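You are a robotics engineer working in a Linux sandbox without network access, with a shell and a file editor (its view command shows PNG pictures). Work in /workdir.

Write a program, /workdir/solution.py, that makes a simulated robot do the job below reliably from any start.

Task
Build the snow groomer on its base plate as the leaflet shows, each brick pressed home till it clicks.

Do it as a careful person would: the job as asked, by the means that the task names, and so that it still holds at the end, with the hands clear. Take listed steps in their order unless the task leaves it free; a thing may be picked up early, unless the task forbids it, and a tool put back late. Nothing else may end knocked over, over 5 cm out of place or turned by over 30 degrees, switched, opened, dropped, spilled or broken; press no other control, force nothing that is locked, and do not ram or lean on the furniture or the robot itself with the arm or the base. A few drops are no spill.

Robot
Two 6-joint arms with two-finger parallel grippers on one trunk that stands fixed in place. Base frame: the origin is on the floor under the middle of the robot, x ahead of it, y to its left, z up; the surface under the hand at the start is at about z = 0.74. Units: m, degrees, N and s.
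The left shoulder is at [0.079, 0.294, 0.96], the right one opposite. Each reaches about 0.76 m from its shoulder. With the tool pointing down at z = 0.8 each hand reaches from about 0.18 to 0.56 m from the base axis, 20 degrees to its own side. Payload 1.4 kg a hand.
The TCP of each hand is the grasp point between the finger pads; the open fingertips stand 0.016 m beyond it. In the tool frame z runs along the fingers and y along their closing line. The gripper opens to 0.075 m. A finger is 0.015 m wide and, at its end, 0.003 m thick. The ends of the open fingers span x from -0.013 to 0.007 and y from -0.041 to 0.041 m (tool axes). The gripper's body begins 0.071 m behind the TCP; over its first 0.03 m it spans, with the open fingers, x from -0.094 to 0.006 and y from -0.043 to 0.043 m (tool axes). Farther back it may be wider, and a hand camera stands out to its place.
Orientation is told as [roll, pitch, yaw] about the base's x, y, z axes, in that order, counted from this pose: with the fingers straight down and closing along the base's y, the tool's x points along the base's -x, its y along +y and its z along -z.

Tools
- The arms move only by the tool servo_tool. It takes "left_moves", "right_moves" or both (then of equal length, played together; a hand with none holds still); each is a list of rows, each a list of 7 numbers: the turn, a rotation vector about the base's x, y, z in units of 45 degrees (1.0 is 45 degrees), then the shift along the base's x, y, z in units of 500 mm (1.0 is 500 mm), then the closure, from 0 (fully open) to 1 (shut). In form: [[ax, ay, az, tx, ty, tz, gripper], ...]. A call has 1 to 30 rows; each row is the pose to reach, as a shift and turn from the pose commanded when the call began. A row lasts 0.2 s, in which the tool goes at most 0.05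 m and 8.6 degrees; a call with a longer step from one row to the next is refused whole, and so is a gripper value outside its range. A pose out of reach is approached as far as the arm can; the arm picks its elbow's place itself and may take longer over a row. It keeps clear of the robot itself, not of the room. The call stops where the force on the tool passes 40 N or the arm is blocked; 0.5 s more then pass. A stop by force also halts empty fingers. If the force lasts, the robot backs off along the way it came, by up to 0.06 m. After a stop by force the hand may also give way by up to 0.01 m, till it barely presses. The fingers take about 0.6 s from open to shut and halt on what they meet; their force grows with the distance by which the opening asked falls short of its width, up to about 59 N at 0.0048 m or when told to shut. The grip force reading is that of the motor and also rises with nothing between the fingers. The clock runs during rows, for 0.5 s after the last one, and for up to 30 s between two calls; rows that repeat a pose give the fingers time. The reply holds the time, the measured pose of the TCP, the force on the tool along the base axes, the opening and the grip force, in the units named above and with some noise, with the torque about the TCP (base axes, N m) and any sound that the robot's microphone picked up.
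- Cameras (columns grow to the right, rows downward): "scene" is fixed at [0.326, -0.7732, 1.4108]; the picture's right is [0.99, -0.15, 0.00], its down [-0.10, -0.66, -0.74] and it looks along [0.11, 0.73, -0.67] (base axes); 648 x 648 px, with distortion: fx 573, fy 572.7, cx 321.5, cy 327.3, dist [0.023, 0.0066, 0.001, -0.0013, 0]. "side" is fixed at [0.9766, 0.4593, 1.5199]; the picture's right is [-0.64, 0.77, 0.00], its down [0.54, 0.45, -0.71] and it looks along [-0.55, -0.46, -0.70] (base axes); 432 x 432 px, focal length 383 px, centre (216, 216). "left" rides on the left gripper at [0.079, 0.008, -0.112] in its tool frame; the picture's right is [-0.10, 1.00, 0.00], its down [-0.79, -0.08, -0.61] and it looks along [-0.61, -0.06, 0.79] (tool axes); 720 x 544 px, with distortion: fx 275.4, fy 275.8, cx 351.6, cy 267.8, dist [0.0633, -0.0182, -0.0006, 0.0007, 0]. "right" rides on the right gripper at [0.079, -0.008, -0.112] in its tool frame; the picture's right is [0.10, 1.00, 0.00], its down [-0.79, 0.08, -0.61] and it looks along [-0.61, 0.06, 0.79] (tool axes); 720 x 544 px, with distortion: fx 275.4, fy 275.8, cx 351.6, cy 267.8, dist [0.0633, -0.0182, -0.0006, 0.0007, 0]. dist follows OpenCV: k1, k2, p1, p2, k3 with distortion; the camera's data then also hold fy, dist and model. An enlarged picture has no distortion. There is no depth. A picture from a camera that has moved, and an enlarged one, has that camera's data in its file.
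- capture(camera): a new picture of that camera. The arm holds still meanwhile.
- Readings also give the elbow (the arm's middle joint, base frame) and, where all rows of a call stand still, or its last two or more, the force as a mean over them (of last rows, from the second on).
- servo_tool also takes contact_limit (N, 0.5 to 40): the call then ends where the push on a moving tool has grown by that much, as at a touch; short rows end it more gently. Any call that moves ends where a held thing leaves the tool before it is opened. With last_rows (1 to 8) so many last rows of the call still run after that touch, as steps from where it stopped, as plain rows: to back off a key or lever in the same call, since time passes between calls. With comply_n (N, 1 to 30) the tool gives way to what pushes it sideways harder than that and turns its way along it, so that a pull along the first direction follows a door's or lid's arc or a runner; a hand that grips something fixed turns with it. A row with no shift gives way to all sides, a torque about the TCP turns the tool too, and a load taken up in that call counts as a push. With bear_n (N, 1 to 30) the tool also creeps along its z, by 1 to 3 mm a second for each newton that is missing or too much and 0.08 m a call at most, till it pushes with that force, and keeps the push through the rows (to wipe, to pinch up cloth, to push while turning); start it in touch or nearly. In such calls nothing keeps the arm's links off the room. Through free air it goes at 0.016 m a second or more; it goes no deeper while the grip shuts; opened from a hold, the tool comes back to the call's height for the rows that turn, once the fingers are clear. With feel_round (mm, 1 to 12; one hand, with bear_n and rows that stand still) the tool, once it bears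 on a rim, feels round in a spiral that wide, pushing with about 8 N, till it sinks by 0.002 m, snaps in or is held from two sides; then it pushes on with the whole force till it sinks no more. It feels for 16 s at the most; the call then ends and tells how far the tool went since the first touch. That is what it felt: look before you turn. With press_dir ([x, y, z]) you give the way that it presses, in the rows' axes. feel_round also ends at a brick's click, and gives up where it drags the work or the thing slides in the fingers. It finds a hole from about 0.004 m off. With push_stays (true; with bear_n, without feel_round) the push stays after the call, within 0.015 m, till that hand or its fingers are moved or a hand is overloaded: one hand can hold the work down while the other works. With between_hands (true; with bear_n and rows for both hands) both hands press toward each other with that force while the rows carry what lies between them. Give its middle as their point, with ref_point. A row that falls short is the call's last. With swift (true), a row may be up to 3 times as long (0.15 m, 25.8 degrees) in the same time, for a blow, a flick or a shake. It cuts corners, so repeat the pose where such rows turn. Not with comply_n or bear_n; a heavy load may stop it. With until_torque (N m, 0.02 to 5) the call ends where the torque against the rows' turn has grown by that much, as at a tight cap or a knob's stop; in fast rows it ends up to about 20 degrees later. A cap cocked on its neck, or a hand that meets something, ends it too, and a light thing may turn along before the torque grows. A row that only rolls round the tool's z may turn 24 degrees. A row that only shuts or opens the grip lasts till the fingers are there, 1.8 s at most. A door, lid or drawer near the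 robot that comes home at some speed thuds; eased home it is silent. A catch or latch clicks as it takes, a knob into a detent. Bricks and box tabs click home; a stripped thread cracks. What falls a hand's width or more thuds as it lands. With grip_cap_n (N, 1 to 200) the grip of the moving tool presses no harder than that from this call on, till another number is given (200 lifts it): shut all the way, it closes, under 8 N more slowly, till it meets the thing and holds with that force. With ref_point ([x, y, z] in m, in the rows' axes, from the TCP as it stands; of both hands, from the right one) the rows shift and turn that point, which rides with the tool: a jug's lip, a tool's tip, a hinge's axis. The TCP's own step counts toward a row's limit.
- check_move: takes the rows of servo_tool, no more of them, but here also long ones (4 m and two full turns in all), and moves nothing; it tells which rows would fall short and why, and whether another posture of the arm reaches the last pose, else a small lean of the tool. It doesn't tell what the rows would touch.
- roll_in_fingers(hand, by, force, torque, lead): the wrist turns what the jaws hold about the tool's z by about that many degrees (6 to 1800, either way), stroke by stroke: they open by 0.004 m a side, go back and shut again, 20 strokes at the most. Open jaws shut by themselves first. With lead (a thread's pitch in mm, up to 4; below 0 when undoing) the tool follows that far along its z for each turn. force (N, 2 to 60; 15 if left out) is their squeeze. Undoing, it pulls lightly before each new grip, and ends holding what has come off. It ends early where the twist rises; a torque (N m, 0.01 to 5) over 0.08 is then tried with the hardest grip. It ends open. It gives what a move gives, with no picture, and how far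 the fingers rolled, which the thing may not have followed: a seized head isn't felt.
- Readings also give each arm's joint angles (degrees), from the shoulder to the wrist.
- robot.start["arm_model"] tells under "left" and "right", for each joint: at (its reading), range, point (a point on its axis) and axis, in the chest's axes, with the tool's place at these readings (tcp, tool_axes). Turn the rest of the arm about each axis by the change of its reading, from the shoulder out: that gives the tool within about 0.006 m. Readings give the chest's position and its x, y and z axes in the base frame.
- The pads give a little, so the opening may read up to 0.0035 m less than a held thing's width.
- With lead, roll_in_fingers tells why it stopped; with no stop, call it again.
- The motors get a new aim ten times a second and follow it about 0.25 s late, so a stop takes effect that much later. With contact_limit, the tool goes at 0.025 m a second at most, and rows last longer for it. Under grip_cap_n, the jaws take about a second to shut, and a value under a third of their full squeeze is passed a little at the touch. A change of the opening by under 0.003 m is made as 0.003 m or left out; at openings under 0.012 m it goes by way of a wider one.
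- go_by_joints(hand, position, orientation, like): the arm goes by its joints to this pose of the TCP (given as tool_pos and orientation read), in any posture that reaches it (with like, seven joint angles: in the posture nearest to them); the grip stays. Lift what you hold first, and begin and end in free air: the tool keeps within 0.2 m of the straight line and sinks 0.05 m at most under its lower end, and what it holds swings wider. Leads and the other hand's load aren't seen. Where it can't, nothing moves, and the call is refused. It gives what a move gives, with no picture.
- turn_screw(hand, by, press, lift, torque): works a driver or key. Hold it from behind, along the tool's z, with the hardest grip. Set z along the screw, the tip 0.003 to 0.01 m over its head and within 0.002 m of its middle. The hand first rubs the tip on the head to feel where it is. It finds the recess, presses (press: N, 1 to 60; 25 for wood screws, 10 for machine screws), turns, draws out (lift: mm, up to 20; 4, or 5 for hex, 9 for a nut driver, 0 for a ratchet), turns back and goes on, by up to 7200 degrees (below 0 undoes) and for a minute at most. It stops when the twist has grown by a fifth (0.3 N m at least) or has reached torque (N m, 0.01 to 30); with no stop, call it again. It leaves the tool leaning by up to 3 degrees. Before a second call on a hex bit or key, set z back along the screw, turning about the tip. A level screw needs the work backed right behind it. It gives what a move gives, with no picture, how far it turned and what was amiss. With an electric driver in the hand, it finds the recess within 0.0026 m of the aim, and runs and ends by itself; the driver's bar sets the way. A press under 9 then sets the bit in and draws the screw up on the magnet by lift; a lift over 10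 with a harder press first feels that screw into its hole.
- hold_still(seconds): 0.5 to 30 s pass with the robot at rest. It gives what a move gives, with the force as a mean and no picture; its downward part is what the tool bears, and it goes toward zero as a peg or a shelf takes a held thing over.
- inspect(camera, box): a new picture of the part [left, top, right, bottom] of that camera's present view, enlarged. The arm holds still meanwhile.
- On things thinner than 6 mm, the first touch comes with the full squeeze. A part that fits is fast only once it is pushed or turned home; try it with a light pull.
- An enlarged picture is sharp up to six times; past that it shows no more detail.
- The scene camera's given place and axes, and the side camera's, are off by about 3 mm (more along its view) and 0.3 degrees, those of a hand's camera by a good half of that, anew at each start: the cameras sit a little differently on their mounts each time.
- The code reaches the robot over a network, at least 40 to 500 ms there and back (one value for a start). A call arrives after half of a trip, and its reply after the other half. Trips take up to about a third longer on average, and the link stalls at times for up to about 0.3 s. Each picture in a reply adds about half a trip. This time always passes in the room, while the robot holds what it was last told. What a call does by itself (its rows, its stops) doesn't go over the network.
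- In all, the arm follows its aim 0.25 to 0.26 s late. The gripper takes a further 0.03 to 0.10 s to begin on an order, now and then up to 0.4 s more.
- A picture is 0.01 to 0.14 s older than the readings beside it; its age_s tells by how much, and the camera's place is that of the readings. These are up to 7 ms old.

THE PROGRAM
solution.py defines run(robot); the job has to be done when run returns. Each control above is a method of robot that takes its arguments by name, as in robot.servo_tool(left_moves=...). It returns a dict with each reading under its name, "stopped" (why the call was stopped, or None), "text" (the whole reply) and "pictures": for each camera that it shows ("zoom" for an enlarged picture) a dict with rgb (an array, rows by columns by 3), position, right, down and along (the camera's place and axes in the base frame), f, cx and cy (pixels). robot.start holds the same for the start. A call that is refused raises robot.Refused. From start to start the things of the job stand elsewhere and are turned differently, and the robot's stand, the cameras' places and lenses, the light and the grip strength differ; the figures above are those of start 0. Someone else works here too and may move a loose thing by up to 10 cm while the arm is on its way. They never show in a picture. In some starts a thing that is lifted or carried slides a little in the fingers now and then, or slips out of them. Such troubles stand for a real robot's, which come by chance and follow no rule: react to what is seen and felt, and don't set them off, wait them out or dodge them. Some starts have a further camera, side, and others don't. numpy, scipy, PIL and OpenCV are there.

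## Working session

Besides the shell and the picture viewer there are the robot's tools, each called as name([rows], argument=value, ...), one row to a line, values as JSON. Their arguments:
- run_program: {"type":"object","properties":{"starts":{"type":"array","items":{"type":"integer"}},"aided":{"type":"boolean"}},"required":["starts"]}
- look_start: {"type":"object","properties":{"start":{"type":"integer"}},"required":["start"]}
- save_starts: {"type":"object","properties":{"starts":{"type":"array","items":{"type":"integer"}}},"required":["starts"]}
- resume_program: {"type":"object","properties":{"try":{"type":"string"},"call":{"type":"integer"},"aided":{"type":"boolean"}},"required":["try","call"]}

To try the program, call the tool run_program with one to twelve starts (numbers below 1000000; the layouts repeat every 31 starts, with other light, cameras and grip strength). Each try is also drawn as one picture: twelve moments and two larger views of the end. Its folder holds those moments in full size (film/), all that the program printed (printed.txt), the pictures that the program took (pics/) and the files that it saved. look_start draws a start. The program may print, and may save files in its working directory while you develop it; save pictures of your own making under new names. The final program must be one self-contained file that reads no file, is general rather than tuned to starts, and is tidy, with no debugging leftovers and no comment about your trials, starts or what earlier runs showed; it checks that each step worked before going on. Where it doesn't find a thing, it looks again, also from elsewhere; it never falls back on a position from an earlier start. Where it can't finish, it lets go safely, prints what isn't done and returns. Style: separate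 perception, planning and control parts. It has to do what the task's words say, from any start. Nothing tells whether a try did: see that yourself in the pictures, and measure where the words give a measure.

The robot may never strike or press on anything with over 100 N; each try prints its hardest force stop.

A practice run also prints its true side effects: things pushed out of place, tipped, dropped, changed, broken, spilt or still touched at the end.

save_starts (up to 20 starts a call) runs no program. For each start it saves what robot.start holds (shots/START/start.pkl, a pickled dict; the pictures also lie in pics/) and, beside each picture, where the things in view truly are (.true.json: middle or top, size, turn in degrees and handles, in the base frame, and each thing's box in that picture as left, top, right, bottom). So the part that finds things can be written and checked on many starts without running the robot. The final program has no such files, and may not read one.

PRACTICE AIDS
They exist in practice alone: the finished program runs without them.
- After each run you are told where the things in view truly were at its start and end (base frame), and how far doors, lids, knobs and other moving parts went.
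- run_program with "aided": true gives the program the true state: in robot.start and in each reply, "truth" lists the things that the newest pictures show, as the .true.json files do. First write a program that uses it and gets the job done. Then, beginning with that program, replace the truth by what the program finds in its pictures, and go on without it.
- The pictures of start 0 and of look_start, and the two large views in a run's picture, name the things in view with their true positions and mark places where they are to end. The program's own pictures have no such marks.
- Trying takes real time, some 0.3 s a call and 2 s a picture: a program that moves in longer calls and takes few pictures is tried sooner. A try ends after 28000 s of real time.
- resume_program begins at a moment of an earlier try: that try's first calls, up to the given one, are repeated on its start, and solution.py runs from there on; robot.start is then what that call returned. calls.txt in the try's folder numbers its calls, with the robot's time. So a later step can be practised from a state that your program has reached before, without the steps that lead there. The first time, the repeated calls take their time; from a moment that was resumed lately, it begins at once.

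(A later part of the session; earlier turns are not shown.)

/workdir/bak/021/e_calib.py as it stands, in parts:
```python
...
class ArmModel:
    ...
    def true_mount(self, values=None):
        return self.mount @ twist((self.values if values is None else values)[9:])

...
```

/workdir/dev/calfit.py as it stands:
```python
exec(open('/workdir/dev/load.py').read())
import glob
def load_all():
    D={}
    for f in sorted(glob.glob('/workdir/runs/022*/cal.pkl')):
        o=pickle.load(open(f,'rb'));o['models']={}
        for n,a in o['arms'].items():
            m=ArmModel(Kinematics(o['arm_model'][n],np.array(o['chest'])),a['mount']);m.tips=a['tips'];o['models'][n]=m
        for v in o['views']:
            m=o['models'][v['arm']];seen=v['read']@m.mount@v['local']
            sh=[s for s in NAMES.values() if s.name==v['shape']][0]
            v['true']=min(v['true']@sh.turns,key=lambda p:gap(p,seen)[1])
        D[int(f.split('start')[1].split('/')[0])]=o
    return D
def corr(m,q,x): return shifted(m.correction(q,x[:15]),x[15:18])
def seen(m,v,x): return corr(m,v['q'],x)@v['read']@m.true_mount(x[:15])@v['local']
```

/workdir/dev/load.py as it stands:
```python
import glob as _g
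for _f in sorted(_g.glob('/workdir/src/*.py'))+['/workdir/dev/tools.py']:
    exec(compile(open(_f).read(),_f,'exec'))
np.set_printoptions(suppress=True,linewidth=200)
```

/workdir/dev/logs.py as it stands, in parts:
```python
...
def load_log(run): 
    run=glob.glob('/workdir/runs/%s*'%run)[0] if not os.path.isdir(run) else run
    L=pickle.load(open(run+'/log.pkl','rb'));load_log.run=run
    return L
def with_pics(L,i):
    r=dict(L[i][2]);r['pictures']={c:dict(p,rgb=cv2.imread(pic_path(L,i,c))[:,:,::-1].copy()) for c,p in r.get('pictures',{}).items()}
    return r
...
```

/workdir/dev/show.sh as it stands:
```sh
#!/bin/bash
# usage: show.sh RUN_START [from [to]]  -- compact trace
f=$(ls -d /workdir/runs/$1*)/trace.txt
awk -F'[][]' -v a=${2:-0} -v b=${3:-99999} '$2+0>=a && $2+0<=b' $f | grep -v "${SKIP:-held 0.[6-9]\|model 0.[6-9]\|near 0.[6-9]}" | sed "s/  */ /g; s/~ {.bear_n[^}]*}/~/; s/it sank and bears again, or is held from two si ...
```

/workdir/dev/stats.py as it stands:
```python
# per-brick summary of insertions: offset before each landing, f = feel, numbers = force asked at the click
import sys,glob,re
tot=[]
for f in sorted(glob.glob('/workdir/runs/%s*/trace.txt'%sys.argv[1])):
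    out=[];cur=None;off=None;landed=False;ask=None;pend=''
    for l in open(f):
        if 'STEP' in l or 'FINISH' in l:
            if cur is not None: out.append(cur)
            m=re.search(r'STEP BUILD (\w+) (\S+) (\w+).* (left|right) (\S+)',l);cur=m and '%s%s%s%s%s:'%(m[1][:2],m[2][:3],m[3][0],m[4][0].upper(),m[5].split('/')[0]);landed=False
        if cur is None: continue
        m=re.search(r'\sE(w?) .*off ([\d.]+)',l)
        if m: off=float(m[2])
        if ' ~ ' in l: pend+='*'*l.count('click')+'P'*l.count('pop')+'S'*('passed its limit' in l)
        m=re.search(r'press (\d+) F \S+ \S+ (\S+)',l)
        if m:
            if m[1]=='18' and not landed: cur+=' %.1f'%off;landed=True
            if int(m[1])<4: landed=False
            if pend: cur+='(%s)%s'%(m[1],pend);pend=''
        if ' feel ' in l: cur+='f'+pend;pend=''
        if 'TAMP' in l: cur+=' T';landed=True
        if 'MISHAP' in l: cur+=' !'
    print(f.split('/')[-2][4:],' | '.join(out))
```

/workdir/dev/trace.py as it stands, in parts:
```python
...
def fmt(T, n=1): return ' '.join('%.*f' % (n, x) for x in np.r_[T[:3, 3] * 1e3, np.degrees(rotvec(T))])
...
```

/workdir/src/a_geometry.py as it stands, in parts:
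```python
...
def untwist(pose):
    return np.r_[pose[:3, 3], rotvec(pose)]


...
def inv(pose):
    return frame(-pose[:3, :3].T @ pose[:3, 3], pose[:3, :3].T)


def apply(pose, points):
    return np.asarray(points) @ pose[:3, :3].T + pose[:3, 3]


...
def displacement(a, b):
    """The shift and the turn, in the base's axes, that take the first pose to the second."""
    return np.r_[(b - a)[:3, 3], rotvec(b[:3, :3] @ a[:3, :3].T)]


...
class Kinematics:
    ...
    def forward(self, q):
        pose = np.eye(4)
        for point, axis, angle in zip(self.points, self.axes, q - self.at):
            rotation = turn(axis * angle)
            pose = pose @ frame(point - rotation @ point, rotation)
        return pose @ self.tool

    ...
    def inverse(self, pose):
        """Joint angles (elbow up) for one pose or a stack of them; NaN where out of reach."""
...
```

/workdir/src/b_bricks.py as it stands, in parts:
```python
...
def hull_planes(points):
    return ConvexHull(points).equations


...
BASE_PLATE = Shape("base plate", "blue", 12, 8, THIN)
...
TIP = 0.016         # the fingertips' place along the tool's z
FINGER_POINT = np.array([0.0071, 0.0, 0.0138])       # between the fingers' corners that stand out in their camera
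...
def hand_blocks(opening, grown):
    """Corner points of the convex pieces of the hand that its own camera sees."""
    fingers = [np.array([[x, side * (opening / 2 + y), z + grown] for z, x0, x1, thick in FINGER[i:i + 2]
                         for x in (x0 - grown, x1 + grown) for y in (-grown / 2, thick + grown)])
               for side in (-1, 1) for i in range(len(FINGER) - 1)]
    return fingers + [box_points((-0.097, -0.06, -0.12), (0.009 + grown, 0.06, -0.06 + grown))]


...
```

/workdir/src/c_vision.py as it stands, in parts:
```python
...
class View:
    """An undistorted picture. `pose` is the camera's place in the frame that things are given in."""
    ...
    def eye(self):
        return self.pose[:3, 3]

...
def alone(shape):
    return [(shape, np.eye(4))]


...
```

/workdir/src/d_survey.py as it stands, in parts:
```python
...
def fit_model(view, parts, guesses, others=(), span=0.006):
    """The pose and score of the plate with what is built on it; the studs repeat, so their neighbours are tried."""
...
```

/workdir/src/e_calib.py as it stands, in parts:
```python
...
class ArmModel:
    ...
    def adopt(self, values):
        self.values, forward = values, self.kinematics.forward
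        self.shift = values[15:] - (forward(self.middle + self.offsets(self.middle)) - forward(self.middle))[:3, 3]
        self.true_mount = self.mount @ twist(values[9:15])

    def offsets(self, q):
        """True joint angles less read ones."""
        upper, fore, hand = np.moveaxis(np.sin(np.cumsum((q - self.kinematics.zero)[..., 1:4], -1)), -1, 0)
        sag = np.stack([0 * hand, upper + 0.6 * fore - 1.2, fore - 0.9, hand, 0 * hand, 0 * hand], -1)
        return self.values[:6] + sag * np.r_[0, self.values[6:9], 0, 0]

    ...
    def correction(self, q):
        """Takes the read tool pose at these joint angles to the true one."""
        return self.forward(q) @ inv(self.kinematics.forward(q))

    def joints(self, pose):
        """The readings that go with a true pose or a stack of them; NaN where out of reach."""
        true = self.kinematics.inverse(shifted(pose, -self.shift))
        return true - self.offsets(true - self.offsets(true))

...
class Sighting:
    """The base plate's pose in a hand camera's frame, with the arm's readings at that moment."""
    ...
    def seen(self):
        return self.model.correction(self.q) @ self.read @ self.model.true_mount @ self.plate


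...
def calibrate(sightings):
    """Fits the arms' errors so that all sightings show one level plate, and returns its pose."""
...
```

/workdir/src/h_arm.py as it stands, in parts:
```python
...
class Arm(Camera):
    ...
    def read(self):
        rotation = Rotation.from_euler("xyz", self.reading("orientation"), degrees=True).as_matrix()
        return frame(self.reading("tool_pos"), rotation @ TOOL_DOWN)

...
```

run_program(starts=[91,71,70,81], aided=true)

```text
start 91: the program ran to its end; ended at 582 s after 288 calls; force stops 0; side effects: none; picture: runs/023_start91/film.png
truly, at the start (base frame, m): light blue base plate middle [0.625, -0.04, 0.745], turned -151.0 degrees; yellow two-by-four sloped brick middle [0.702, -0.386, 0.752], turned 24.0 degrees; grey two-by-four brick middle [0.521, 0.111, 0.752], turned -169.0 degrees; black two-by-two sloped brick middle [0.469, -0.468, 0.752], turned -17.0 degrees; black two-by-two sloped brick middle [0.501, -0.314, 0.752], turned -89.0 degrees; black two-by-four brick middle [0.604, -0.533, 0.752], turned 58.0 degrees; black two-by-four brick middle [0.478, 0.232, 0.752], turned -92.0 degrees; red two-by-six brick middle [0.58, 0.424, 0.752], turned 119.0 degrees; yellow one-by-two brick middle [0.753, 0.262, 0.752], turned -12.0 degrees; yellow one-by-two brick middle [0.425, 0.211, 0.752], turned -33.0 degrees; red two-by-six brick middle [0.547, -0.219, 0.752], turned 180.0 degrees; white two-by-four brick middle [0.43, -0.015, 0.752], turned -150.0 degrees; red two-by-four sloped brick middle [0.433, -0.09, 0.752], turned 92.0 degrees; red two-by-four building plate middle [0.727, -0.241, 0.745], turned 114.0 degrees; orange round brick middle [0.674, 0.171, 0.752], turned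 -82.0 degrees; grey round brick middle [0.461, 0.156, 0.752], turned -63.0 degrees
truly, at the end (base frame, m): light blue base plate middle [0.536, -0.067, 0.745], turned -150.0 degrees; yellow two-by-four sloped brick middle [0.702, -0.386, 0.752], turned 24.0 degrees; grey two-by-four brick middle [0.521, 0.111, 0.752], turned -169.0 degrees; black two-by-two sloped brick middle [0.469, -0.468, 0.752], turned -17.0 degrees; black two-by-two sloped brick middle [0.501, -0.314, 0.752], turned -89.0 degrees; black two-by-four brick middle [0.604, -0.533, 0.752], turned 58.0 degrees; black two-by-four brick middle [0.478, 0.232, 0.752], turned -92.0 degrees; red two-by-six brick middle [0.58, 0.424, 0.752], turned 119.0 degrees; yellow one-by-two brick middle [0.531, -0.106, 0.758], turned -60.0 degrees; yellow one-by-two brick middle [0.5, -0.051, 0.758], turned 120.0 degrees; red two-by-six brick middle [0.547, -0.219, 0.752], turned 180.0 degrees; white two-by-four brick middle [0.43, -0.015, 0.752], turned -150.0 degrees; red two-by-four sloped brick middle [0.57, -0.391, 0.752], turned 90.0 degrees; red two-by-four building plate middle [0.727, -0.241, 0.745], turned 114.0 degrees; orange round brick middle [0.674, 0.171, 0.752], turned -82.0 degrees; grey round brick middle [0.545, -0.034, 0.758], turned 157.0 degrees

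start 71: the program ran to its end; ended at 537 s after 279 calls; force stops 2, the hardest at 50 N; side effects: none; picture: runs/023_start71/film.png
truly, at the start (base frame, m): light blue base plate middle [0.571, -0.113, 0.745], turned 98.0 degrees; yellow two-by-four sloped brick middle [0.55, -0.308, 0.752], turned -15.0 degrees; grey two-by-four brick middle [0.519, 0.051, 0.752], turned -179.0 degrees; black two-by-two sloped brick middle [0.352, -0.379, 0.752], turned -82.0 degrees; black two-by-two sloped brick middle [0.551, -0.447, 0.752], turned 51.0 degrees; black two-by-four brick middle [0.429, -0.502, 0.752], turned 58.0 degrees; black two-by-four brick middle [0.52, 0.143, 0.752], turned -52.0 degrees; red two-by-six brick middle [0.496, 0.334, 0.752], turned 133.0 degrees; yellow one-by-two brick middle [0.404, 0.347, 0.752], turned 15.0 degrees; yellow one-by-two brick middle [0.364, 0.199, 0.752], turned -119.0 degrees; red two-by-six brick middle [0.412, -0.02, 0.752], turned -143.0 degrees; white two-by-four brick middle [0.343, -0.231, 0.752], turned 172.0 degrees; red two-by-four sloped brick middle [0.374, -0.158, 0.752], turned 0.0 degrees; red two-by-four building plate middle [0.454, -0.23, 0.745], turned -98.0 degrees; orange round brick middle [0.405, 0.125, 0.752], turned 66.0 degrees; grey round brick middle [0.452, 0.217, 0.752], turned -140.0 degrees
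truly, at the end (base frame, m): light blue base plate middle [0.566, -0.136, 0.745], turned 107.0 degrees; yellow two-by-four sloped brick middle [0.55, -0.308, 0.752], turned -15.0 degrees; grey two-by-four brick middle [0.519, 0.051, 0.752], turned -179.0 degrees; black two-by-two sloped brick middle [0.352, -0.379, 0.752], turned -82.0 degrees; black two-by-two sloped brick middle [0.551, -0.447, 0.752], turned 51.0 degrees; black two-by-four brick middle [0.429, -0.502, 0.752], turned 58.0 degrees; black two-by-four brick middle [0.52, 0.143, 0.752], turned -52.0 degrees; red two-by-six brick middle [0.496, 0.334, 0.752], turned 133.0 degrees; yellow one-by-two brick middle [0.604, -0.15, 0.758], turned 16.0 degrees; yellow one-by-two brick middle [0.543, -0.168, 0.758], turned -163.0 degrees; red two-by-six brick middle [0.412, -0.02, 0.752], turned -143.0 degrees; white two-by-four brick middle [0.343, -0.231, 0.752], turned 172.0 degrees; red two-by-four sloped brick middle [0.374, -0.158, 0.752], turned 0.0 degrees; red two-by-four building plate middle [0.454, -0.23, 0.745], turned -98.0 degrees; orange round brick middle [0.405, 0.125, 0.752], turned 66.0 degrees; grey round brick middle [0.536, -0.12, 0.758], turned -3.0 degrees
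the right hand doesn't reach far enough

start 70: the program ran to its end; ended at 212 s after 85 calls; force stops 3, the hardest at 40 N; side effects: none; picture: runs/023_start70/film.png
truly, at the start (base frame, m): light blue base plate middle [0.596, -0.054, 0.745], turned -100.0 degrees; yellow two-by-four sloped brick middle [0.425, 0.142, 0.752], turned 99.0 degrees; grey two-by-four brick middle [0.579, 0.157, 0.752], turned 48.0 degrees; black two-by-two sloped brick middle [0.614, -0.318, 0.752], turned -79.0 degrees; black two-by-two sloped brick middle [0.372, -0.055, 0.752], turned 126.0 degrees; black two-by-four brick middle [0.408, -0.388, 0.752], turned 59.0 degrees; black two-by-four brick middle [0.446, -0.068, 0.752], turned -62.0 degrees; red two-by-six brick middle [0.414, 0.343, 0.752], turned 76.0 degrees; yellow one-by-two brick middle [0.657, 0.314, 0.752], turned 106.0 degrees; yellow one-by-two brick middle [0.371, 0.239, 0.752], turned -126.0 degrees; red two-by-six brick middle [0.577, -0.209, 0.752], turned 180.0 degrees; white two-by-four brick middle [0.399, 0.031, 0.752], turned -168.0 degrees; red two-by-four sloped brick middle [0.551, -0.504, 0.752], turned 29.0 degrees; red two-by-four building plate middle [0.528, -0.355, 0.745], turned -66.0 degrees; orange round brick middle [0.493, 0.223, 0.752], turned 169.0 degrees; grey round brick middle [0.372, 0.187, 0.752], turned 170.0 degrees
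truly, at the end (base frame, m): light blue base plate middle [0.596, -0.054, 0.745], turned -100.0 degrees; yellow two-by-four sloped brick middle [0.425, 0.142, 0.752], turned 99.0 degrees; grey two-by-four brick middle [0.579, 0.157, 0.752], turned 48.0 degrees; black two-by-two sloped brick middle [0.614, -0.318, 0.752], turned -79.0 degrees; black two-by-two sloped brick middle [0.372, -0.055, 0.752], turned 126.0 degrees; black two-by-four brick middle [0.408, -0.388, 0.752], turned 59.0 degrees; black two-by-four brick middle [0.446, -0.068, 0.752], turned -62.0 degrees; red two-by-six brick middle [0.414, 0.343, 0.752], turned 76.0 degrees; yellow one-by-two brick middle [0.657, 0.314, 0.752], turned 106.0 degrees; yellow one-by-two brick middle [0.371, 0.239, 0.752], turned -126.0 degrees; red two-by-six brick middle [0.577, -0.209, 0.752], turned 180.0 degrees; white two-by-four brick middle [0.399, 0.031, 0.752], turned -168.0 degrees; red two-by-four sloped brick middle [0.551, -0.504, 0.752], turned 29.0 degrees; red two-by-four building plate middle [0.528, -0.355, 0.745], turned -66.0 degrees; orange round brick middle [0.493, 0.223, 0.752], turned 169.0 degrees; grey round brick middle [0.345, 0.098, 0.752], turned 169.0 degrees
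the base plate isn't where it was
the right hand was stopped on its way
the right hand was stopped on its way
the right hand was stopped on its way
the right hand doesn't reach far enough
the grey round brick isn't where it was
no way on is seen
no way on is seen
not done: the grey round brick of step 2
not done: the yellow 1x2 brick of step 2
not done: the yellow 1x2 brick of step 2

start 81: the program ran to its end; ended at 416 s after 224 calls; force stops 0; side effects: none; picture: runs/023_start81/film.png
truly, at the start (base frame, m): light blue base plate middle [0.631, -0.189, 0.745], turned -1.0 degrees; yellow two-by-four sloped brick middle [0.443, -0.106, 0.752], turned -20.0 degrees; grey two-by-four brick middle [0.673, 0.079, 0.752], turned 65.0 degrees; black two-by-two sloped brick middle [0.444, -0.422, 0.752], turned -168.0 degrees; black two-by-two sloped brick middle [0.732, -0.441, 0.752], turned -83.0 degrees; black two-by-four brick middle [0.437, -0.194, 0.752], turned 6.0 degrees; black two-by-four brick middle [0.438, 0.381, 0.752], turned 51.0 degrees; red two-by-six brick middle [0.513, 0.013, 0.752], turned -52.0 degrees; yellow one-by-two brick middle [0.489, 0.212, 0.752], turned 51.0 degrees; yellow one-by-two brick middle [0.476, 0.275, 0.752], turned 85.0 degrees; red two-by-six brick middle [0.438, -0.3, 0.752], turned -133.0 degrees; white two-by-four brick middle [0.639, -0.028, 0.752], turned -151.0 degrees; red two-by-four sloped brick middle [0.534, -0.432, 0.752], turned -68.0 degrees; red two-by-four building plate middle [0.487, -0.555, 0.745], turned 101.0 degrees; orange round brick middle [0.578, 0.189, 0.752], turned 132.0 degrees; grey round brick middle [0.478, 0.091, 0.752], turned -88.0 degrees
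truly, at the end (base frame, m): light blue base plate middle [0.575, -0.313, 0.745], turned 15.0 degrees; yellow two-by-four sloped brick middle [0.443, -0.106, 0.752], turned -20.0 degrees; grey two-by-four brick middle [0.673, 0.079, 0.752], turned 65.0 degrees; black two-by-two sloped brick middle [0.444, -0.422, 0.752], turned -168.0 degrees; black two-by-two sloped brick middle [0.732, -0.441, 0.752], turned -83.0 degrees; black two-by-four brick middle [0.437, -0.194, 0.752], turned 6.0 degrees; black two-by-four brick middle [0.438, 0.381, 0.752], turned 51.0 degrees; red two-by-six brick middle [0.513, 0.013, 0.752], turned -52.0 degrees; yellow one-by-two brick middle [0.543, -0.288, 0.758], turned -75.0 degrees; yellow one-by-two brick middle [0.56, -0.35, 0.758], turned 106.0 degrees; red two-by-six brick middle [0.454, -0.65, 0.752], turned -120.0 degrees; white two-by-four brick middle [0.639, -0.028, 0.752], turned -151.0 degrees; red two-by-four sloped brick middle [0.534, -0.432, 0.752], turned -68.0 degrees; red two-by-four building plate middle [0.487, -0.555, 0.745], turned 101.0 degrees; orange round brick middle [0.578, 0.189, 0.752], turned 132.0 degrees; grey round brick middle [0.591, -0.283, 0.758], turned 17.0 degrees
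```

```bash
cd /workdir; SKIP=xxx W=170 dev/show.sh 023_start70; python3 dev/stats.py 023
```

```text
[4] model 0.27 0.8 -2.8 -3.9 -1.1 0.8 -2.4
[9] model 0.83 -0.6 0.9 1.3 -0.3 0.0 -0.0
[12] model 0.80 -1.3 1.2 2.1 -0.4 -0.1 -0.0
[15] model 0.74 -2.4 2.5 2.5 -0.2 0.0 -0.1
[18] model 0.78 -0.8 1.0 0.8 -0.1 -0.0 -0.0
[21] model 0.83 -0.7 0.7 1.1 -0.3 -0.0 0.0
[24] model 0.82 -1.5 2.1 1.7 -0.0 0.0 -0.1
[30] found red 2x4 slope 0.72/-0.7, red 2x4 plate 0.75/-0.8, white 2x4 0.77/-1.3, white 2x4 0.70/-1.2, black 2x2 slope 0.69/-1.2, red 2x6 0.77/-0.6, black 2x2 slope 0.63/
[34] model 0.76 2.1 3.2 2.5 -0.2 -0.2 0.2
[37] model 0.75 1.3 2.2 1.7 -0.2 -0.0 -0.0
[40] model 0.75 1.0 1.7 1.0 -0.2 0.0 0.0
[43] model 0.73 0.4 1.4 0.6 -0.2 -0.0 0.1
[46] model 0.82 0.8 1.1 1.2 -0.1 -0.0 -0.0
[49] model 0.72 0.5 2.2 1.2 -0.4 -0.1 0.0
[56] found red 2x6 0.77/-0.6, yellow 2x4 slope 0.76/-0.4, yellow 1x2 0.77/-0.4, orange round 0.66/-0.4, grey round 0.61/-0.3, white 2x4 0.76/0.3, white 2x4 0.69/-0.2, yel
[56] scatter 2.9
[56] CAL right [0.3, 0.5, 0.7, 9.9, -2.5, -1.6, 0.9, 0.0, 0.3] [2.7, -0.0, 0.6, -5.0, -10.4, -4.0, -0.3, -0.2, -0.1] tips True table 0.7391
[56] CAL left [-0.2, -0.2, 0.5, 1.4, 0.6, -3.0, 0.4, -0.0, 0.7] [-0.8, -0.7, -2.7, 0.9, -1.2, -0.3, 0.3, 0.2, 0.2] tips True table 0.7391
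[56] SHADE black [ 0.41 -0.39] -1.30 -1.4 -1.3 -1.3 -1.3 -0.7
[56] SHADE black [ 0.45 -0.07] -1.19 -1.3 -1.3 -1.3 -1.3 -1.2 -1.2 -1.2 -1.2 -1.2 -1.2 -1.2 -1.1 -1.1 -1.0 -1.0
[56] SHADE white [0.4 0.03] 0.32 0.2 0.3 0.3 0.3 0.3 0.3 0.4 0.5
[56] SHADE grey [0.58 0.16] -0.16 -0.2 -0.1
[56] STEP drag right 20/25t cost 3.9 from [ 0.598 -0.056] to [ 0.57 -0.07] t=121
[59] model 0.78 -7.1 3.2 -5.7 -0.3 -0.7 -0.1
[63] model 0.34 -4.6 9.6 -0.5 -4.1 -1.9 -2.5
[63] MISHAP the base plate isn't where it was
[64] ~ {} the force on the tool passed its limit at 40 N (the readings are from after the stop)
[64] MISHAP the right hand was stopped on its way
[65] ~ {} the force on the tool passed its limit at 40 N (the readings are from after the stop)
[65] MISHAP the right hand was stopped on its way
[66] ~ {} the force on the tool passed its limit at 40 N (the readings are from after the stop)
[66] MISHAP the right hand was stopped on its way
[69] model 0.82 1.4 -1.5 2.0 0.3 0.3 0.2
[69] found | missing 0
[71] found | missing 0
[71] STEP BUILD grey round brick right -20/16 cost 3.5 from [0.372 0.189] to [-0.024 -0.024] t=170
[74] near 0.84 -4.1 -2.8 -0.9 0.1 0.7 -5.7
[76] near 0.81 -0.3 1.3 0.3 0.0 -0.0 -5.2
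[76] MISHAP the right hand doesn't reach far enough
[76] STEP BUILD grey round brick right 20/16 cost 3.5 from [0.368 0.187] to [-0.024 -0.024] t=186
[78] near 0.82 2.0 2.4 -1.0 0.0 -0.3 -0.5
[80] near 0.03 -10.9 5.5 0.3 0.1 0.0 0.2
[80] MISHAP the grey round brick isn't where it was
[82] found | missing 0
[82] MISHAP no way on is seen
[84] found | missing 0
[84] MISHAP no way on is seen
[85] FINISH built 0 home 0 t=212 plate 580.6 -56.7 739.1 -0.0 -0.0 -100.1
[85] END cpu 55 MB 625
start70 grroubR-20: ! | grroubR20: ! ! !
start71 grroubR0: ! | grroubR0: 1.0f 2.6f(18)* | ye1x2bR0: 1.6f(46)S T(18)* | ye1x2bR20: 2.6f(46)S(2)**P
start81 grroubR-10: 0.1f*(2)P(2)* | ye1x2bR0: 1.1(18)* | ye1x2bR0: 0.9(18)*
start91 grroubR-10: 1.3f(36)*(9)P(2)*P T(2)* | ye1x2bR0: 3.4f(18)* | ye1x2bR0: 1.1f 0.9(18)*
```

```bash
cd /workdir; cat dev/pics.py dev/moves.py; sed -n 56,70p runs/023_start70/calls.txt | cut -c1-200; python3 dev/moves.py 023_start70 56 68; python3 dev/pics.py 023_start70 58 59 61 63 78 80
```

```text
import sys
exec(open('/workdir/dev/load.py').read()); import pickle; exec(open('/workdir/dev/logs.py').read())
L=load_log(sys.argv[1]); ims=[]
for i in map(int,sys.argv[2:]):
    while not (L[i][0] in('capture','inspect') and L[i][2].get('pictures')): i+=1
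    c=list(L[i][2]['pictures'])[0]
    im=cv2.imread(pic_path(L,i,c)); im=cv2.resize(im,(440,332)); cv2.putText(im,str(i),(5,25),0,0.8,(0,255,255),2); ims.append(im)
while len(ims)%3: ims.append(0*ims[0])
cv2.imwrite('/tmp/m.png',np.vstack([np.hstack(ims[i:i+3]) for i in range(0,len(ims),3)]))
exec(open('/workdir/dev/load.py').read()); import pickle; exec(open('/workdir/dev/logs.py').read())
def show(run,a,b):
    L=load_log(run);S=L[0][2];prev={}
    for i,(n,k,r) in enumerate(L):
        if n!='servo_tool': continue
        h='left' if 'left_moves' in k else 'right'
        T=read_pose(r,h);base=np.array([.06,.3 if h=='left' else -.3]);e=unit(np.r_[T[:2,3]-base,0]);t=np.cross(UP,e);B=np.array([e,t,UP])
        row=np.array(k[h+'_moves'][-1]);F=B@r[h+'_contact_force'];M=B@r[h+'_wrist_torque']
        if a<=i<=b and h in prev:
            d=B@(T-prev[h])[:3,3]*1e3;w=np.degrees(B@rotvec(T@inv(prev[h])))
            print(i,'bear%-3s'%k.get('bear_n','') if 'bear_n' in k else 'grip   ' if abs(row[6]-prev[h+'g'])>.01 else '       ','cmd',*('%5.1f'%x for x in B@row[3:6]*500),*('%4.1f'%x for x in B@row[:2+1]*45),'| went',*('%5.1f'%x for x in d),*('%4.1f'%x for x in w),'| F',*('%5.1f'%x for x in F),*('%5.2f'%x for x in M),str(r.get('heard',''))[:20])
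        prev[h]=T;prev[h+'g']=row[6]
import sys
for j in range(1,len(sys.argv),3): show(sys.argv[j],int(sys.argv[j+1]),int(sys.argv[j+2]));print()
56 131.7 s inspect
57 141.6 s servo_tool
58 148.0 s servo_tool
59 148.5 s inspect
60 151.7 s servo_tool
61 152.1 s inspect
62 154.2 s servo_tool
63 154.6 s inspect
64 157.1 s servo_tool
65 158.5 s servo_tool
66 160.2 s servo_tool
67 165.7 s servo_tool
68 166.1 s capture
69 167.0 s inspect
70 170.2 s servo_tool
57         cmd  47.2  97.4 -61.1  2.2  6.3 24.6 | went  47.0  98.3 -61.5  2.5  6.2 24.7 | F   0.4  -0.2   0.5  0.00  0.05  0.03 
58 grip    cmd 448.1 198.8 -201.5  2.2 -9.6 14.8 | went 446.7 198.7 -198.9  2.0 -9.5 15.1 | F  -6.7  -0.3   0.3  0.00  0.00  0.04 
60         cmd   8.7   3.9 -15.8 -0.0  0.6 -0.6 | went  11.1   3.2 -13.4  0.1 -0.4 -0.8 | F  -7.2  -0.4   0.8 -0.01 -0.05 -0.02 
62         cmd   2.0   3.5  -2.6 -0.2  1.0  0.5 | went   4.5   3.6  -0.9 -0.1  0.8  0.2 | F  -7.1  -0.4   1.9  0.04 -0.01  0.02 
64         cmd -400.3 -95.0 278.1 -6.6  1.6  9.4 | went -22.0  -1.3   8.4 -0.1  5.1 -0.0 | F  -7.5  -0.8  -2.6  0.01  0.04 -0.04 
65         cmd -378.5 -93.1 269.7 -6.0 -3.5  9.7 | went -12.6   0.9   1.4  0.0  2.6  0.1 | F  -7.1  -0.3  -1.9  0.04  0.04  0.01 
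66         cmd -365.9 -94.3 268.3 -5.8 -6.0  9.7 | went -17.3  -0.4   0.4  0.1  4.3  0.0 | F  -2.2  -0.5  -3.2 -0.00  0.04  0.00 
67         cmd -276.0 -232.6 267.9 -0.7 -11.7  9.9 | went -275.4 -231.5 275.9 -0.1 -12.9  9.5 | F   0.1   0.8   2.0 -0.02  0.08 -0.03 
```

View /workdir/runs/023_start70/film.png

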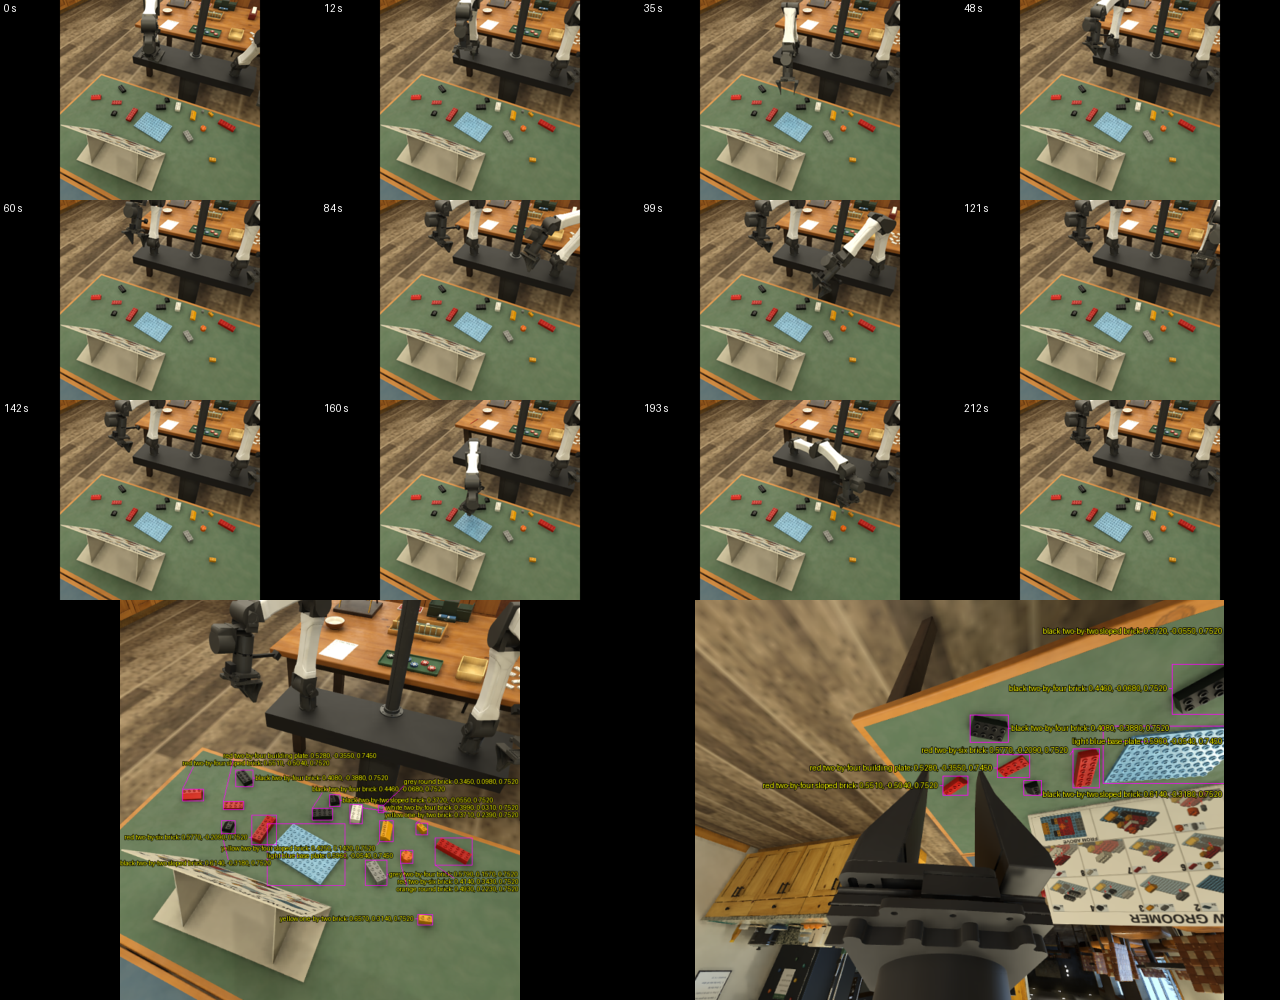

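View /tmp/m.png

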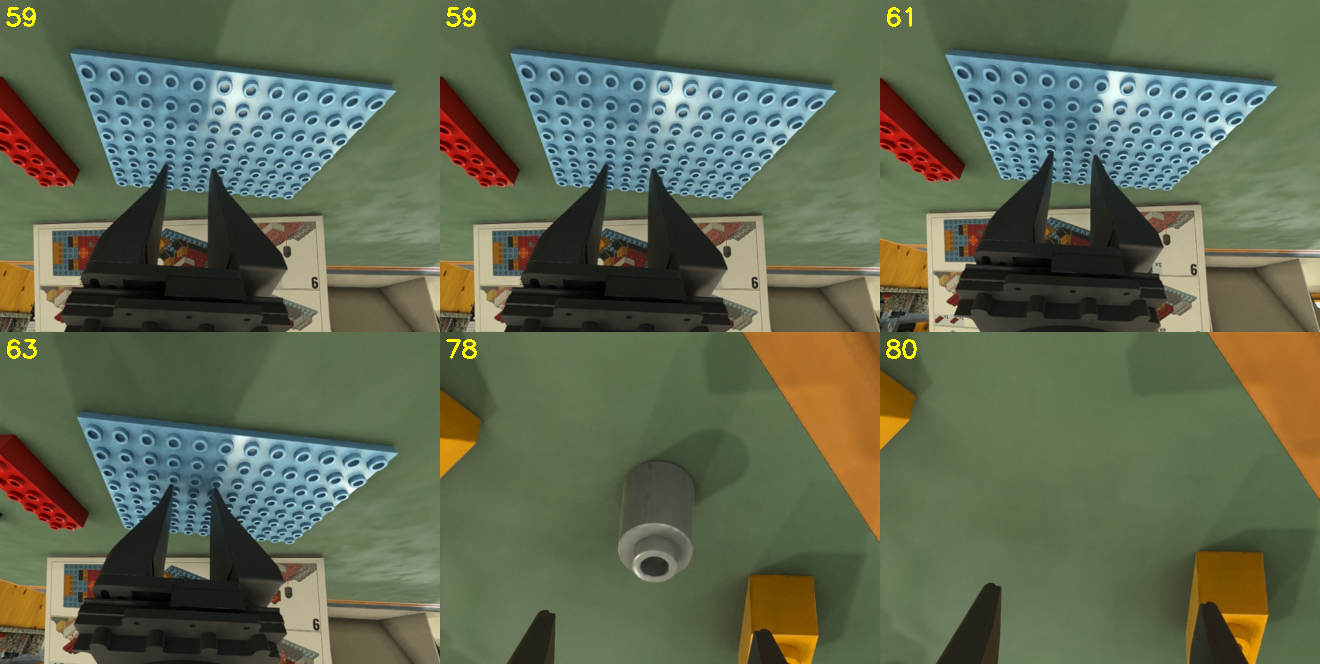

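```bash
cd /workdir; python3 - <<'E'
exec(open('/workdir/dev/load.py').read());exec(open('/workdir/dev/logs.py').read())
L=load_log('023_start70')
for i in (58,60,62,64,65,66,67,73,75,77,79):
    n,k,r=L[i]
    if n!='servo_tool': print(i,n);continue
    print(i,r['right_joint angles'],r['right_tool_pos'],len(k['right_moves']),(np.array(k['right_moves'])[:3,:6]*[45,45,45,500,500,500]).round(1).tolist())
print(L[64][2]['text'][:600])
print(np.array(L[0][2]['arm_model']['right']['range']).tolist())
E
```

```text
58 [27.1, 61.6, 0.0, 50.6, 40.2, 104.6, 37.0] [0.5861, -0.0487, 0.8183] 25 [[0.0, -0.0, 0.0, -0.0, 0.1, -0.1], [0.0, -0.0, 0.0, -0.0, 0.1, -0.1], [0.2, -0.3, 0.7, 21.7, 1.5, -10.0]]
60 [27.4, 66.3, 0.0, 44.6, 41.3, 104.9, 38.1] [0.5947, -0.041, 0.8049] 1 [[-0.3, 0.5, -0.6, 6.1, 7.3, -15.8]]
62 [27.8, 69.7, 0.0, 37.8, 45.5, 105.1, 38.1] [0.5972, -0.0358, 0.804] 1 [[-0.6, 0.8, 0.5, 0.2, 4.1, -2.6]]
64 [27.7, 68.9, 0.0, 36.2, 53.0, 105.0, 38.0] [0.578, -0.0466, 0.8124] 25 [[0.0, 0.0, 0.0, -0.6, -0.3, 23.2], [0.0, 0.0, 0.0, -1.2, -0.6, 46.3], [0.0, 0.0, 0.0, -1.2, -0.6, 46.3]]
65 [27.8, 68.0, 0.0, 37.0, 55.7, 104.9, 38.1] [0.5663, -0.0513, 0.8138] 23 [[0.0, 0.0, 0.0, -0.8, -0.4, 34.8], [0.0, 0.0, 0.0, -0.8, -0.4, 34.8], [-0.0, -0.1, 0.5, -1.7, -14.8, 34.5]]
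66 [27.8, 68.2, 0.0, 35.9, 60.9, 104.7, 38.1] [0.5509, -0.0593, 0.8142] 23 [[0.0, 0.0, 0.0, -0.8, -0.4, 32.0], [0.0, 0.0, 0.0, -0.8, -0.4, 32.0], [0.1, -0.2, 0.5, -1.5, -14.5, 31.7]]
67 [2.4, -26.6, 0.0, 102.3, 70.9, 93.1, 4.8] [0.2799, -0.2959, 1.0901] 22 [[-0.0, 0.0, -0.0, -0.7, -0.4, 29.3], [-0.0, 0.0, -0.0, -0.7, -0.4, 29.3], [0.3, -0.4, 0.5, -0.8, -14.5, 29.1]]
73 [71.1, 66.2, 0.0, 45.0, 50.4, 111.4, -108.1] [0.3456, 0.2281, 0.8352] 20 [[-1.9, -0.3, 3.1, -2.8, 14.8, -4.7], [-3.5, -0.6, 6.6, -3.4, 30.0, -9.9], [-5.1, -1.0, 10.1, -5.4, 45.2, -15.1]]
75 [71.6, 73.8, 0.0, 32.1, 58.3, 111.5, -102.1] [0.343, 0.2302, 0.8223] 1 [[0.4, 1.7, -5.5, -3.0, -0.1, -11.5]]
77 [62.1, 67.3, 0.0, 37.1, 44.9, 96.9, 14.0] [0.3503, 0.2272, 0.8311] 24 [[-0.0, -0.0, -0.0, 0.1, 0.0, 0.7], [-0.0, -0.0, -0.0, 0.1, 0.0, 0.7], [3.4, 1.2, -5.5, 2.9, -3.5, 2.0]]
79 [62.0, 68.1, 0.0, 37.1, 43.6, 97.1, 14.5] [0.3527, 0.2302, 0.8243] 1 [[0.3, -0.4, -0.8, 3.5, 4.0, -8.2]]
time_s: 157.1
left_tool_pos: [0.2785, 0.4073, 1.0013]
left_orientation: [-1.0, -16.5, 27.9]
left_contact_force: [-0.4, 0.3, 1.1]
left_wrist_torque: [-0.01, 0.01, 0.0]
left_opening: 0.075
left_grasp_force: 0.1
left_joint angles: [-26.8, -11.7, 0.0, 109.6, 65.5, 89.3, 1.0]
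left_elbow: [0.03, 0.2852, 1.2183]
right_tool_pos: [0.578, -0.0466, 0.8124]
right_orientation: [2.6, -26.2, -13.9]
right_contact_force: [-6.4, -4.0, -2.6]
right_wrist_torque: [-0.01, 0.04, -0.04]
right_opening: 0.0296
right_grasp_force: 0.2
right_joint angles: [27.7, 68.9, 0.0, 36.2, 53.0, 105.0, 38.0]
right_elbow: [0.296, -0.
[[-148.0, 173.0], [-88.0, 118.0], [0.0, 0.0], [2.0, 175.0], [-88.0, 88.0], [2.0, 178.0], [-118.0, 118.0]]
```

```bash
cd /workdir; ls runs/023_start70/film; python3 - <<'E'
import cv2,glob,numpy as np
f=sorted(glob.glob('/workdir/runs/023_start70/film/*.png'))
a=cv2.imread([x for x in f if '160' in x or '09' in x][0]);print(a.shape)
b=cv2.imread(glob.glob('/workdir/runs/023_start70/pics/000_scene.png')[0])
a=cv2.resize(a,(648,648))
cv2.imwrite('/tmp/m.png',np.hstack([a,b]))
E
python3 - <<'E'
import json,glob
t=json.load(open(glob.glob('/workdir/shots/8/pics/*scene.true.json')[0]))
print([x for x in t['things'] if 'brick' not in x['name'] and 'plate' not in x['name']], t.keys())
E
```

```text
00_0s.png
01_12s.png
02_35s.png
03_48s.png
04_60s.png
05_84s.png
06_99s.png
07_121s.png
08_142s.png
09_160s.png
10_193s.png
11_212s.png
(400, 640, 3)
[] dict_keys(['time_s', 'things'])
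```

View /tmp/m.png

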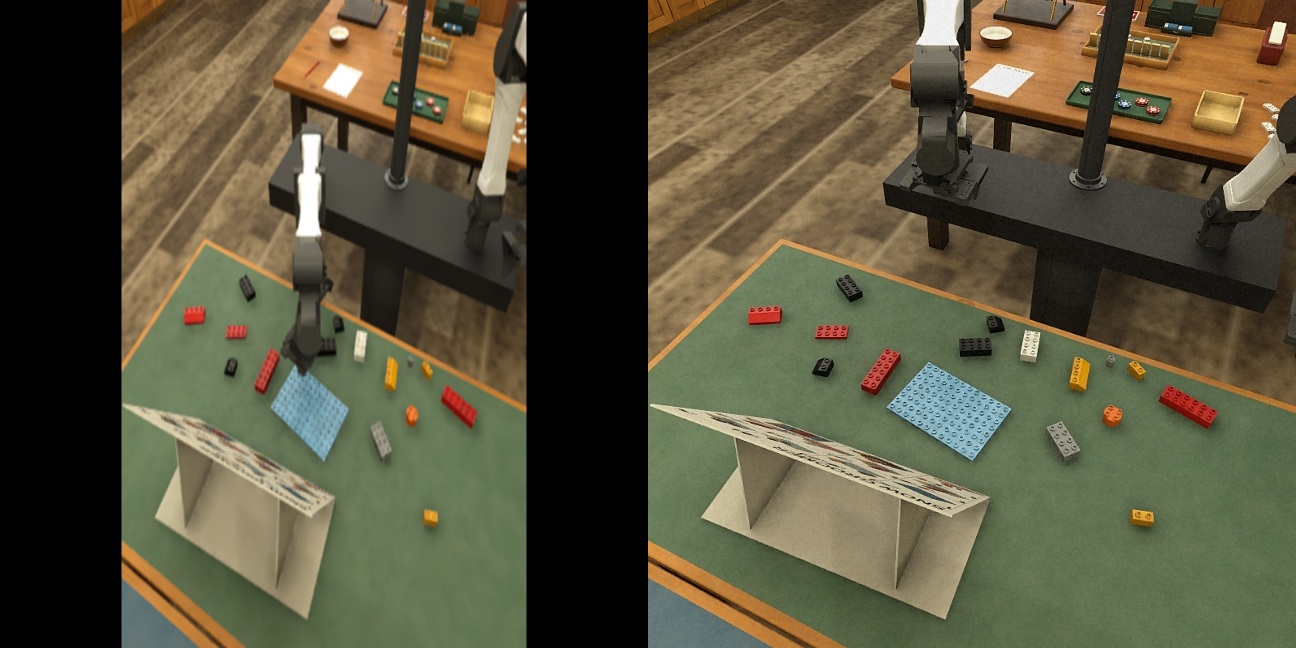

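```bash
cd /workdir; cat > /tmp/d.py <<'E'
exec(open('/workdir/dev/calfit.py').read());exec(open('/workdir/dev/logs.py').read())
D=load_all();o=D[70];m=o['models']['right']
S=[Sighting(o['models'][v['arm']],v['q'],v['read'],v['local']) for v in o['views'] if v['kind']!='brick'];P=calibrate(S)
L=load_log('023_start70');ims=[]
for i in (59,61,63):
    r=L[i-1][2];q=np.radians(r['right_joint angles'])[m.kinematics.used]
    v=View(with_pics(L,i)['pictures']['zoom']);read=v.told@inv(m.mount);tool=m.correction(q)@read;v.pose=tool@m.true_mount
    v.blockers=[hull_planes(apply(inv(m.true_mount), b)) for b in hand_blocks(r['right_opening'], 0.001)]
    best=None
    for d in np.radians(np.arange(-14,15,2)):
        g=tool@inv(m.forward(q+np.eye(6)[3]*d))@m.forward(q)@inv(tool)@P
        p,s=fit_model(v,alone(BASE_PLATE),[g],[],.006)
        if best is None or s>best[1]: best=p,s,d
    true=P@inv(best[0])@tool
    print(i,'%.2f'%best[1],np.degrees(best[2]),fmt(true),fmt(tool),np.degrees(m.joints(true)-q).round(1), 'tip z',apply(true,[0,0,TIP])[2]-P[2,3], L[i][2]['pictures']['zoom'].get('age_s'))
E
OMP_NUM_THREADS=1 python3 /tmp/d.py
```

```text
59 0.78 2.0 [578.2, -75.68, 795.12, 14.04, 158.77, -2.13] [584.64, -70.67, 791.44, 14.53, 158.73, -2.19] [-0.1 -2.7  4.4 -1.8 -0.1 -0.5] tip z 0.040691808831902265 0.039
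61 0.77 -4.0 [582.99, -72.81, 781.4, 15.34, 158.6, -2.38] [592.46, -63.56, 777.35, 15.49, 158.62, -2.42] [-0.4 -4.6  8.1 -3.3 -0.1 -0.6] tip z 0.026970776535522267 0.016
63 0.76 4.0 [571.47, -74.96, 769.28, 14.68, 160.86, -4.5] [593.46, -59.71, 773.81, 14.93, 159.51, -3.44] [-0.4 -7.  15.5 -6.2 -0.2 -0.5] tip z 0.014664529610068144 0.015
```

```bash
cd /workdir; cat >> /tmp/d.py <<'E'
    K=m.kinematics
    print('   unshifted IK true',np.degrees(K.inverse(true)).round(1),'predicted',np.degrees(K.inverse(tool)).round(1),'read',np.degrees(q).round(1),'FK-read',(1e3*(K.forward(q)-read)[:3,3]).round(1), 'elbow',r['right_elbow'])
print(m.shift)
for v in o['views']:
    if v['arm']=='right' and v['kind']=='brick':
        e=(Sighting(m,v['q'],v['read'],v['local']).seen()-v['true'])[:3,3]*1e3
        print(np.degrees(v['q']).round(),np.degrees(K.inverse(m.correction(v['q'])@v['read'])).round(),e.round(1),(1e3*(K.forward(v['q'])-v['read'])[:3,3]).round(1))
E
OMP_NUM_THREADS=1 python3 /tmp/d.py
```

```text
59 0.78 2.0 [578.2, -75.68, 795.12, 14.04, 158.77, -2.13] [584.64, -70.67, 791.44, 14.53, 158.73, -2.19] [-0.1 -2.7  4.4 -1.8 -0.1 -0.5] tip z 0.040691808831902265 0.039
   unshifted IK true [ 24.3  75.6  25.7  61.3 101.2  32.7] predicted [ 24.5   nan   nan   nan 101.4  33.2] read [ 27.1  61.6  50.6  40.2 104.6  37. ] FK-read [-0.3 -0.5 -0.2] elbow [0.2839, -0.185, 1.0861]
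61 0.77 -4.0 [582.99, -72.81, 781.4, 15.34, 158.6, -2.38] [592.46, -63.56, 777.35, 15.49, 158.62, -2.42] [-0.4 -4.6  8.1 -3.3 -0.1 -0.6] tip z 0.026970776535522267 0.016
   unshifted IK true [ 24.4   nan   nan   nan 101.6  33.7] predicted [ 24.9   nan   nan   nan 101.8  34.3] read [ 27.4  66.3  44.6  41.3 104.9  38.1] FK-read [1.  0.1 0.2] elbow [0.2919, -0.1789, 1.066]
63 0.76 4.0 [571.47, -74.96, 769.28, 14.68, 160.86, -4.5] [593.46, -59.71, 773.81, 14.93, 159.51, -3.44] [-0.4 -7.  15.5 -6.2 -0.2 -0.5] tip z 0.014664529610068144 0.015
   unshifted IK true [ 24.8  83.   16.3  66.2 101.8  33.7] predicted [ 25.3   nan   nan   nan 102.   34.3] read [ 27.8  69.7  37.8  45.5 105.1  38.1] FK-read [2.1 1.  3.7] elbow [0.2971, -0.175, 1.0519]
[ 0.04300529 -0.00738869  0.0031331 ]
[-22.  56.  59.  35.  92.   1.] [-21.  76.  23.  61.  90.   1.] [ 9.2 -0.1 -6.7] [-0.2  0.1  1.5]
[-20.  30. 104.  35.  93.  70.] [-19.  39.  93.  48.  90.  70.] [ 0.9  0.7 -4. ] [-0.8  0.3  0.9]
[11. 56. 60. 34. 93.  2.] [ 9. 73. 29. 58. 90. -0.] [ 5.8  4.2 -5.5] [-0.1 -0.3 -0.2]
[29. 57. 57. 55. 93. 26.] [26. 71. 32. 76. 90. 22.] [ 4.7  3.6 -4.9] [0.3 0.2 1.6]
[42. 47. 84. -6. 93.  2.] [38. 53. 75.  7. 88. -2.] [-7.4  0.9 -1.7] [ 0.9 -0.3  1.2]
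[60. 62. 54. 13. 93.  2.] [56. 68. 46. 27. 88. -3.] [-1.8  1.  -2.8] [0.7 0.6 1. ]
```

```bash
cd /workdir; cat > /tmp/e.py <<'E'
exec(open('/workdir/dev/calfit.py').read());exec(open('/workdir/dev/logs.py').read())
D=load_all()
def jac(K,q):
    T=K.forward(q);return np.array([displacement(T,K.forward(q+s)) for s in 1e-5*np.eye(6)]).T/1e-5
def mk(kind,lam):
    def fwd(m,v):
        q=v['q'];K=m.kinematics
        if kind=='shift': return m.forward(q)
        q1=q+m.offsets(q)
        J=v.setdefault('J',jac(K,q)) if kind=='J0' and 'J' not in v else v['J'] if kind=='J0' else jac(K,q1)
        d=J.T@np.linalg.solve(J@J.T+lam**2*np.eye(6),np.r_[m.shift,0,0,0])
        return K.forward(q1+d)
    return fwd
for st,n in ((70,'right'),(4,'right'),(10,'left'),(86,'right'),(1,'right')):
    o=D[st];m=o['models'][n];V=[v for v in o['views'] if v['arm']==n and v['score']>.6];line=''
    for kind,lam in (('shift',0),('J0',0),('J0',.01),('J0',.02),('J1',0),('J1',.015)):
        fwd=mk(kind,lam)
        def err(v): return untwist(inv(v['true'])@fwd(m,v)@inv(m.kinematics.forward(v['q']))@v['read']@m.true_mount@v['local'])
        def res(x):
            m.adopt(x);t=[(x-m.USUAL)/m.SPREAD/np.r_[[1]*15,3,3,3]]
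            for v in V: t.append(err(v)/(np.r_[[.001]*3,.004,.004,.008] if v['kind']!='brick' else np.r_[[.001]*3,.03,.03,.03]))
            t.append((apply(m.true_mount,m.tips)-FINGER_POINT)/.0002)
            return np.concatenate(t)
        r=least_squares(res,m.values if kind!='shift' else m.USUAL,x_scale=.003,loss='soft_l1',f_scale=2,max_nfev=12)
        line+=' | %s %.3f: %.0f'%(kind,lam,r.cost)
    print(st,n,line,flush=True)
E
OMP_NUM_THREADS=1 python3 /tmp/e.py; cat dev/far.py; OMP_NUM_THREADS=1 python3 dev/far.py | tail -32
```

```text
70 right  | shift 0.000: 181 | J0 0.000: 57 | J0 0.010: 56 | J0 0.020: 54 | J1 0.000: 135 | J1 0.015: 130
4 right  | shift 0.000: 24 | J0 0.000: 32 | J0 0.010: 32 | J0 0.020: 33 | J1 0.000: 27 | J1 0.015: 27
10 left  | shift 0.000: 61 | J0 0.000: 63 | J0 0.010: 63 | J0 0.020: 63 | J1 0.000: 64 | J1 0.015: 64
86 right  | shift 0.000: 95 | J0 0.000: 47 | J0 0.010: 47 | J0 0.020: 47 | J1 0.000: 48 | J1 0.015: 48
1 right  | shift 0.000: 35 | J0 0.000: 33 | J0 0.010: 33 | J0 0.020: 34 | J1 0.000: 37 | J1 0.015: 36
__name__='x';exec(open('/workdir/dev/test_plan.py').read())
def slack(arm,poses):
    # mm by which the pose could lie farther out
    d=unit(np.c_[poses[:,:2,3]-arm.base,np.zeros(len(poses))]);best=np.full(len(poses),-99.)
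    for k in range(-40,41,1):
        p=poses.copy();p[:,:3,3]+=d*k/1000;best[reach_margin(arm,p)>3.5]=k
    return best
for s in map(int,sys.argv[1:]) if sys.argv[1:] else range(31):
    arms,w=setup(s)
    for a in arms:a.values*=0
    for b in w.loose:
        arm=min(arms,key=lambda a:np.linalg.norm(b.pose[:2,3]-a.base));v=b.pose[:2,3]-arm.base;r=np.linalg.norm(v)
        if r<.64: continue
        G=grasps_of(b.shape);P=b.pose@np.array([g.approach for g in G]);sl=np.max([slack(a,P) for a in arms],0);i=sl.argmax();g=G[i]
        plain=sl[[np.allclose(g.pose,g.approach) for g in G]].max()
        if sl[i]<22: print(s,b.shape,'r %.3f yaw %.0f'%(r,np.degrees(wrap(yaw_of(b.pose)-np.arctan2(v[1],v[0])))),'slack',sl[i],'unskewed',plain,'tilt',tilt(g),'w',round(g.width*1e3),b.pose[:2,3].round(2))Traceback (most recent call last):
  File "/workdir/dev/far.py", line 9, in <module>
    arms,w=setup(s)
           ~~~~~^^^
  File "<string>", line 6, in setup
ValueError: operands could not be broadcast together with shapes (15,) (18,) 
```

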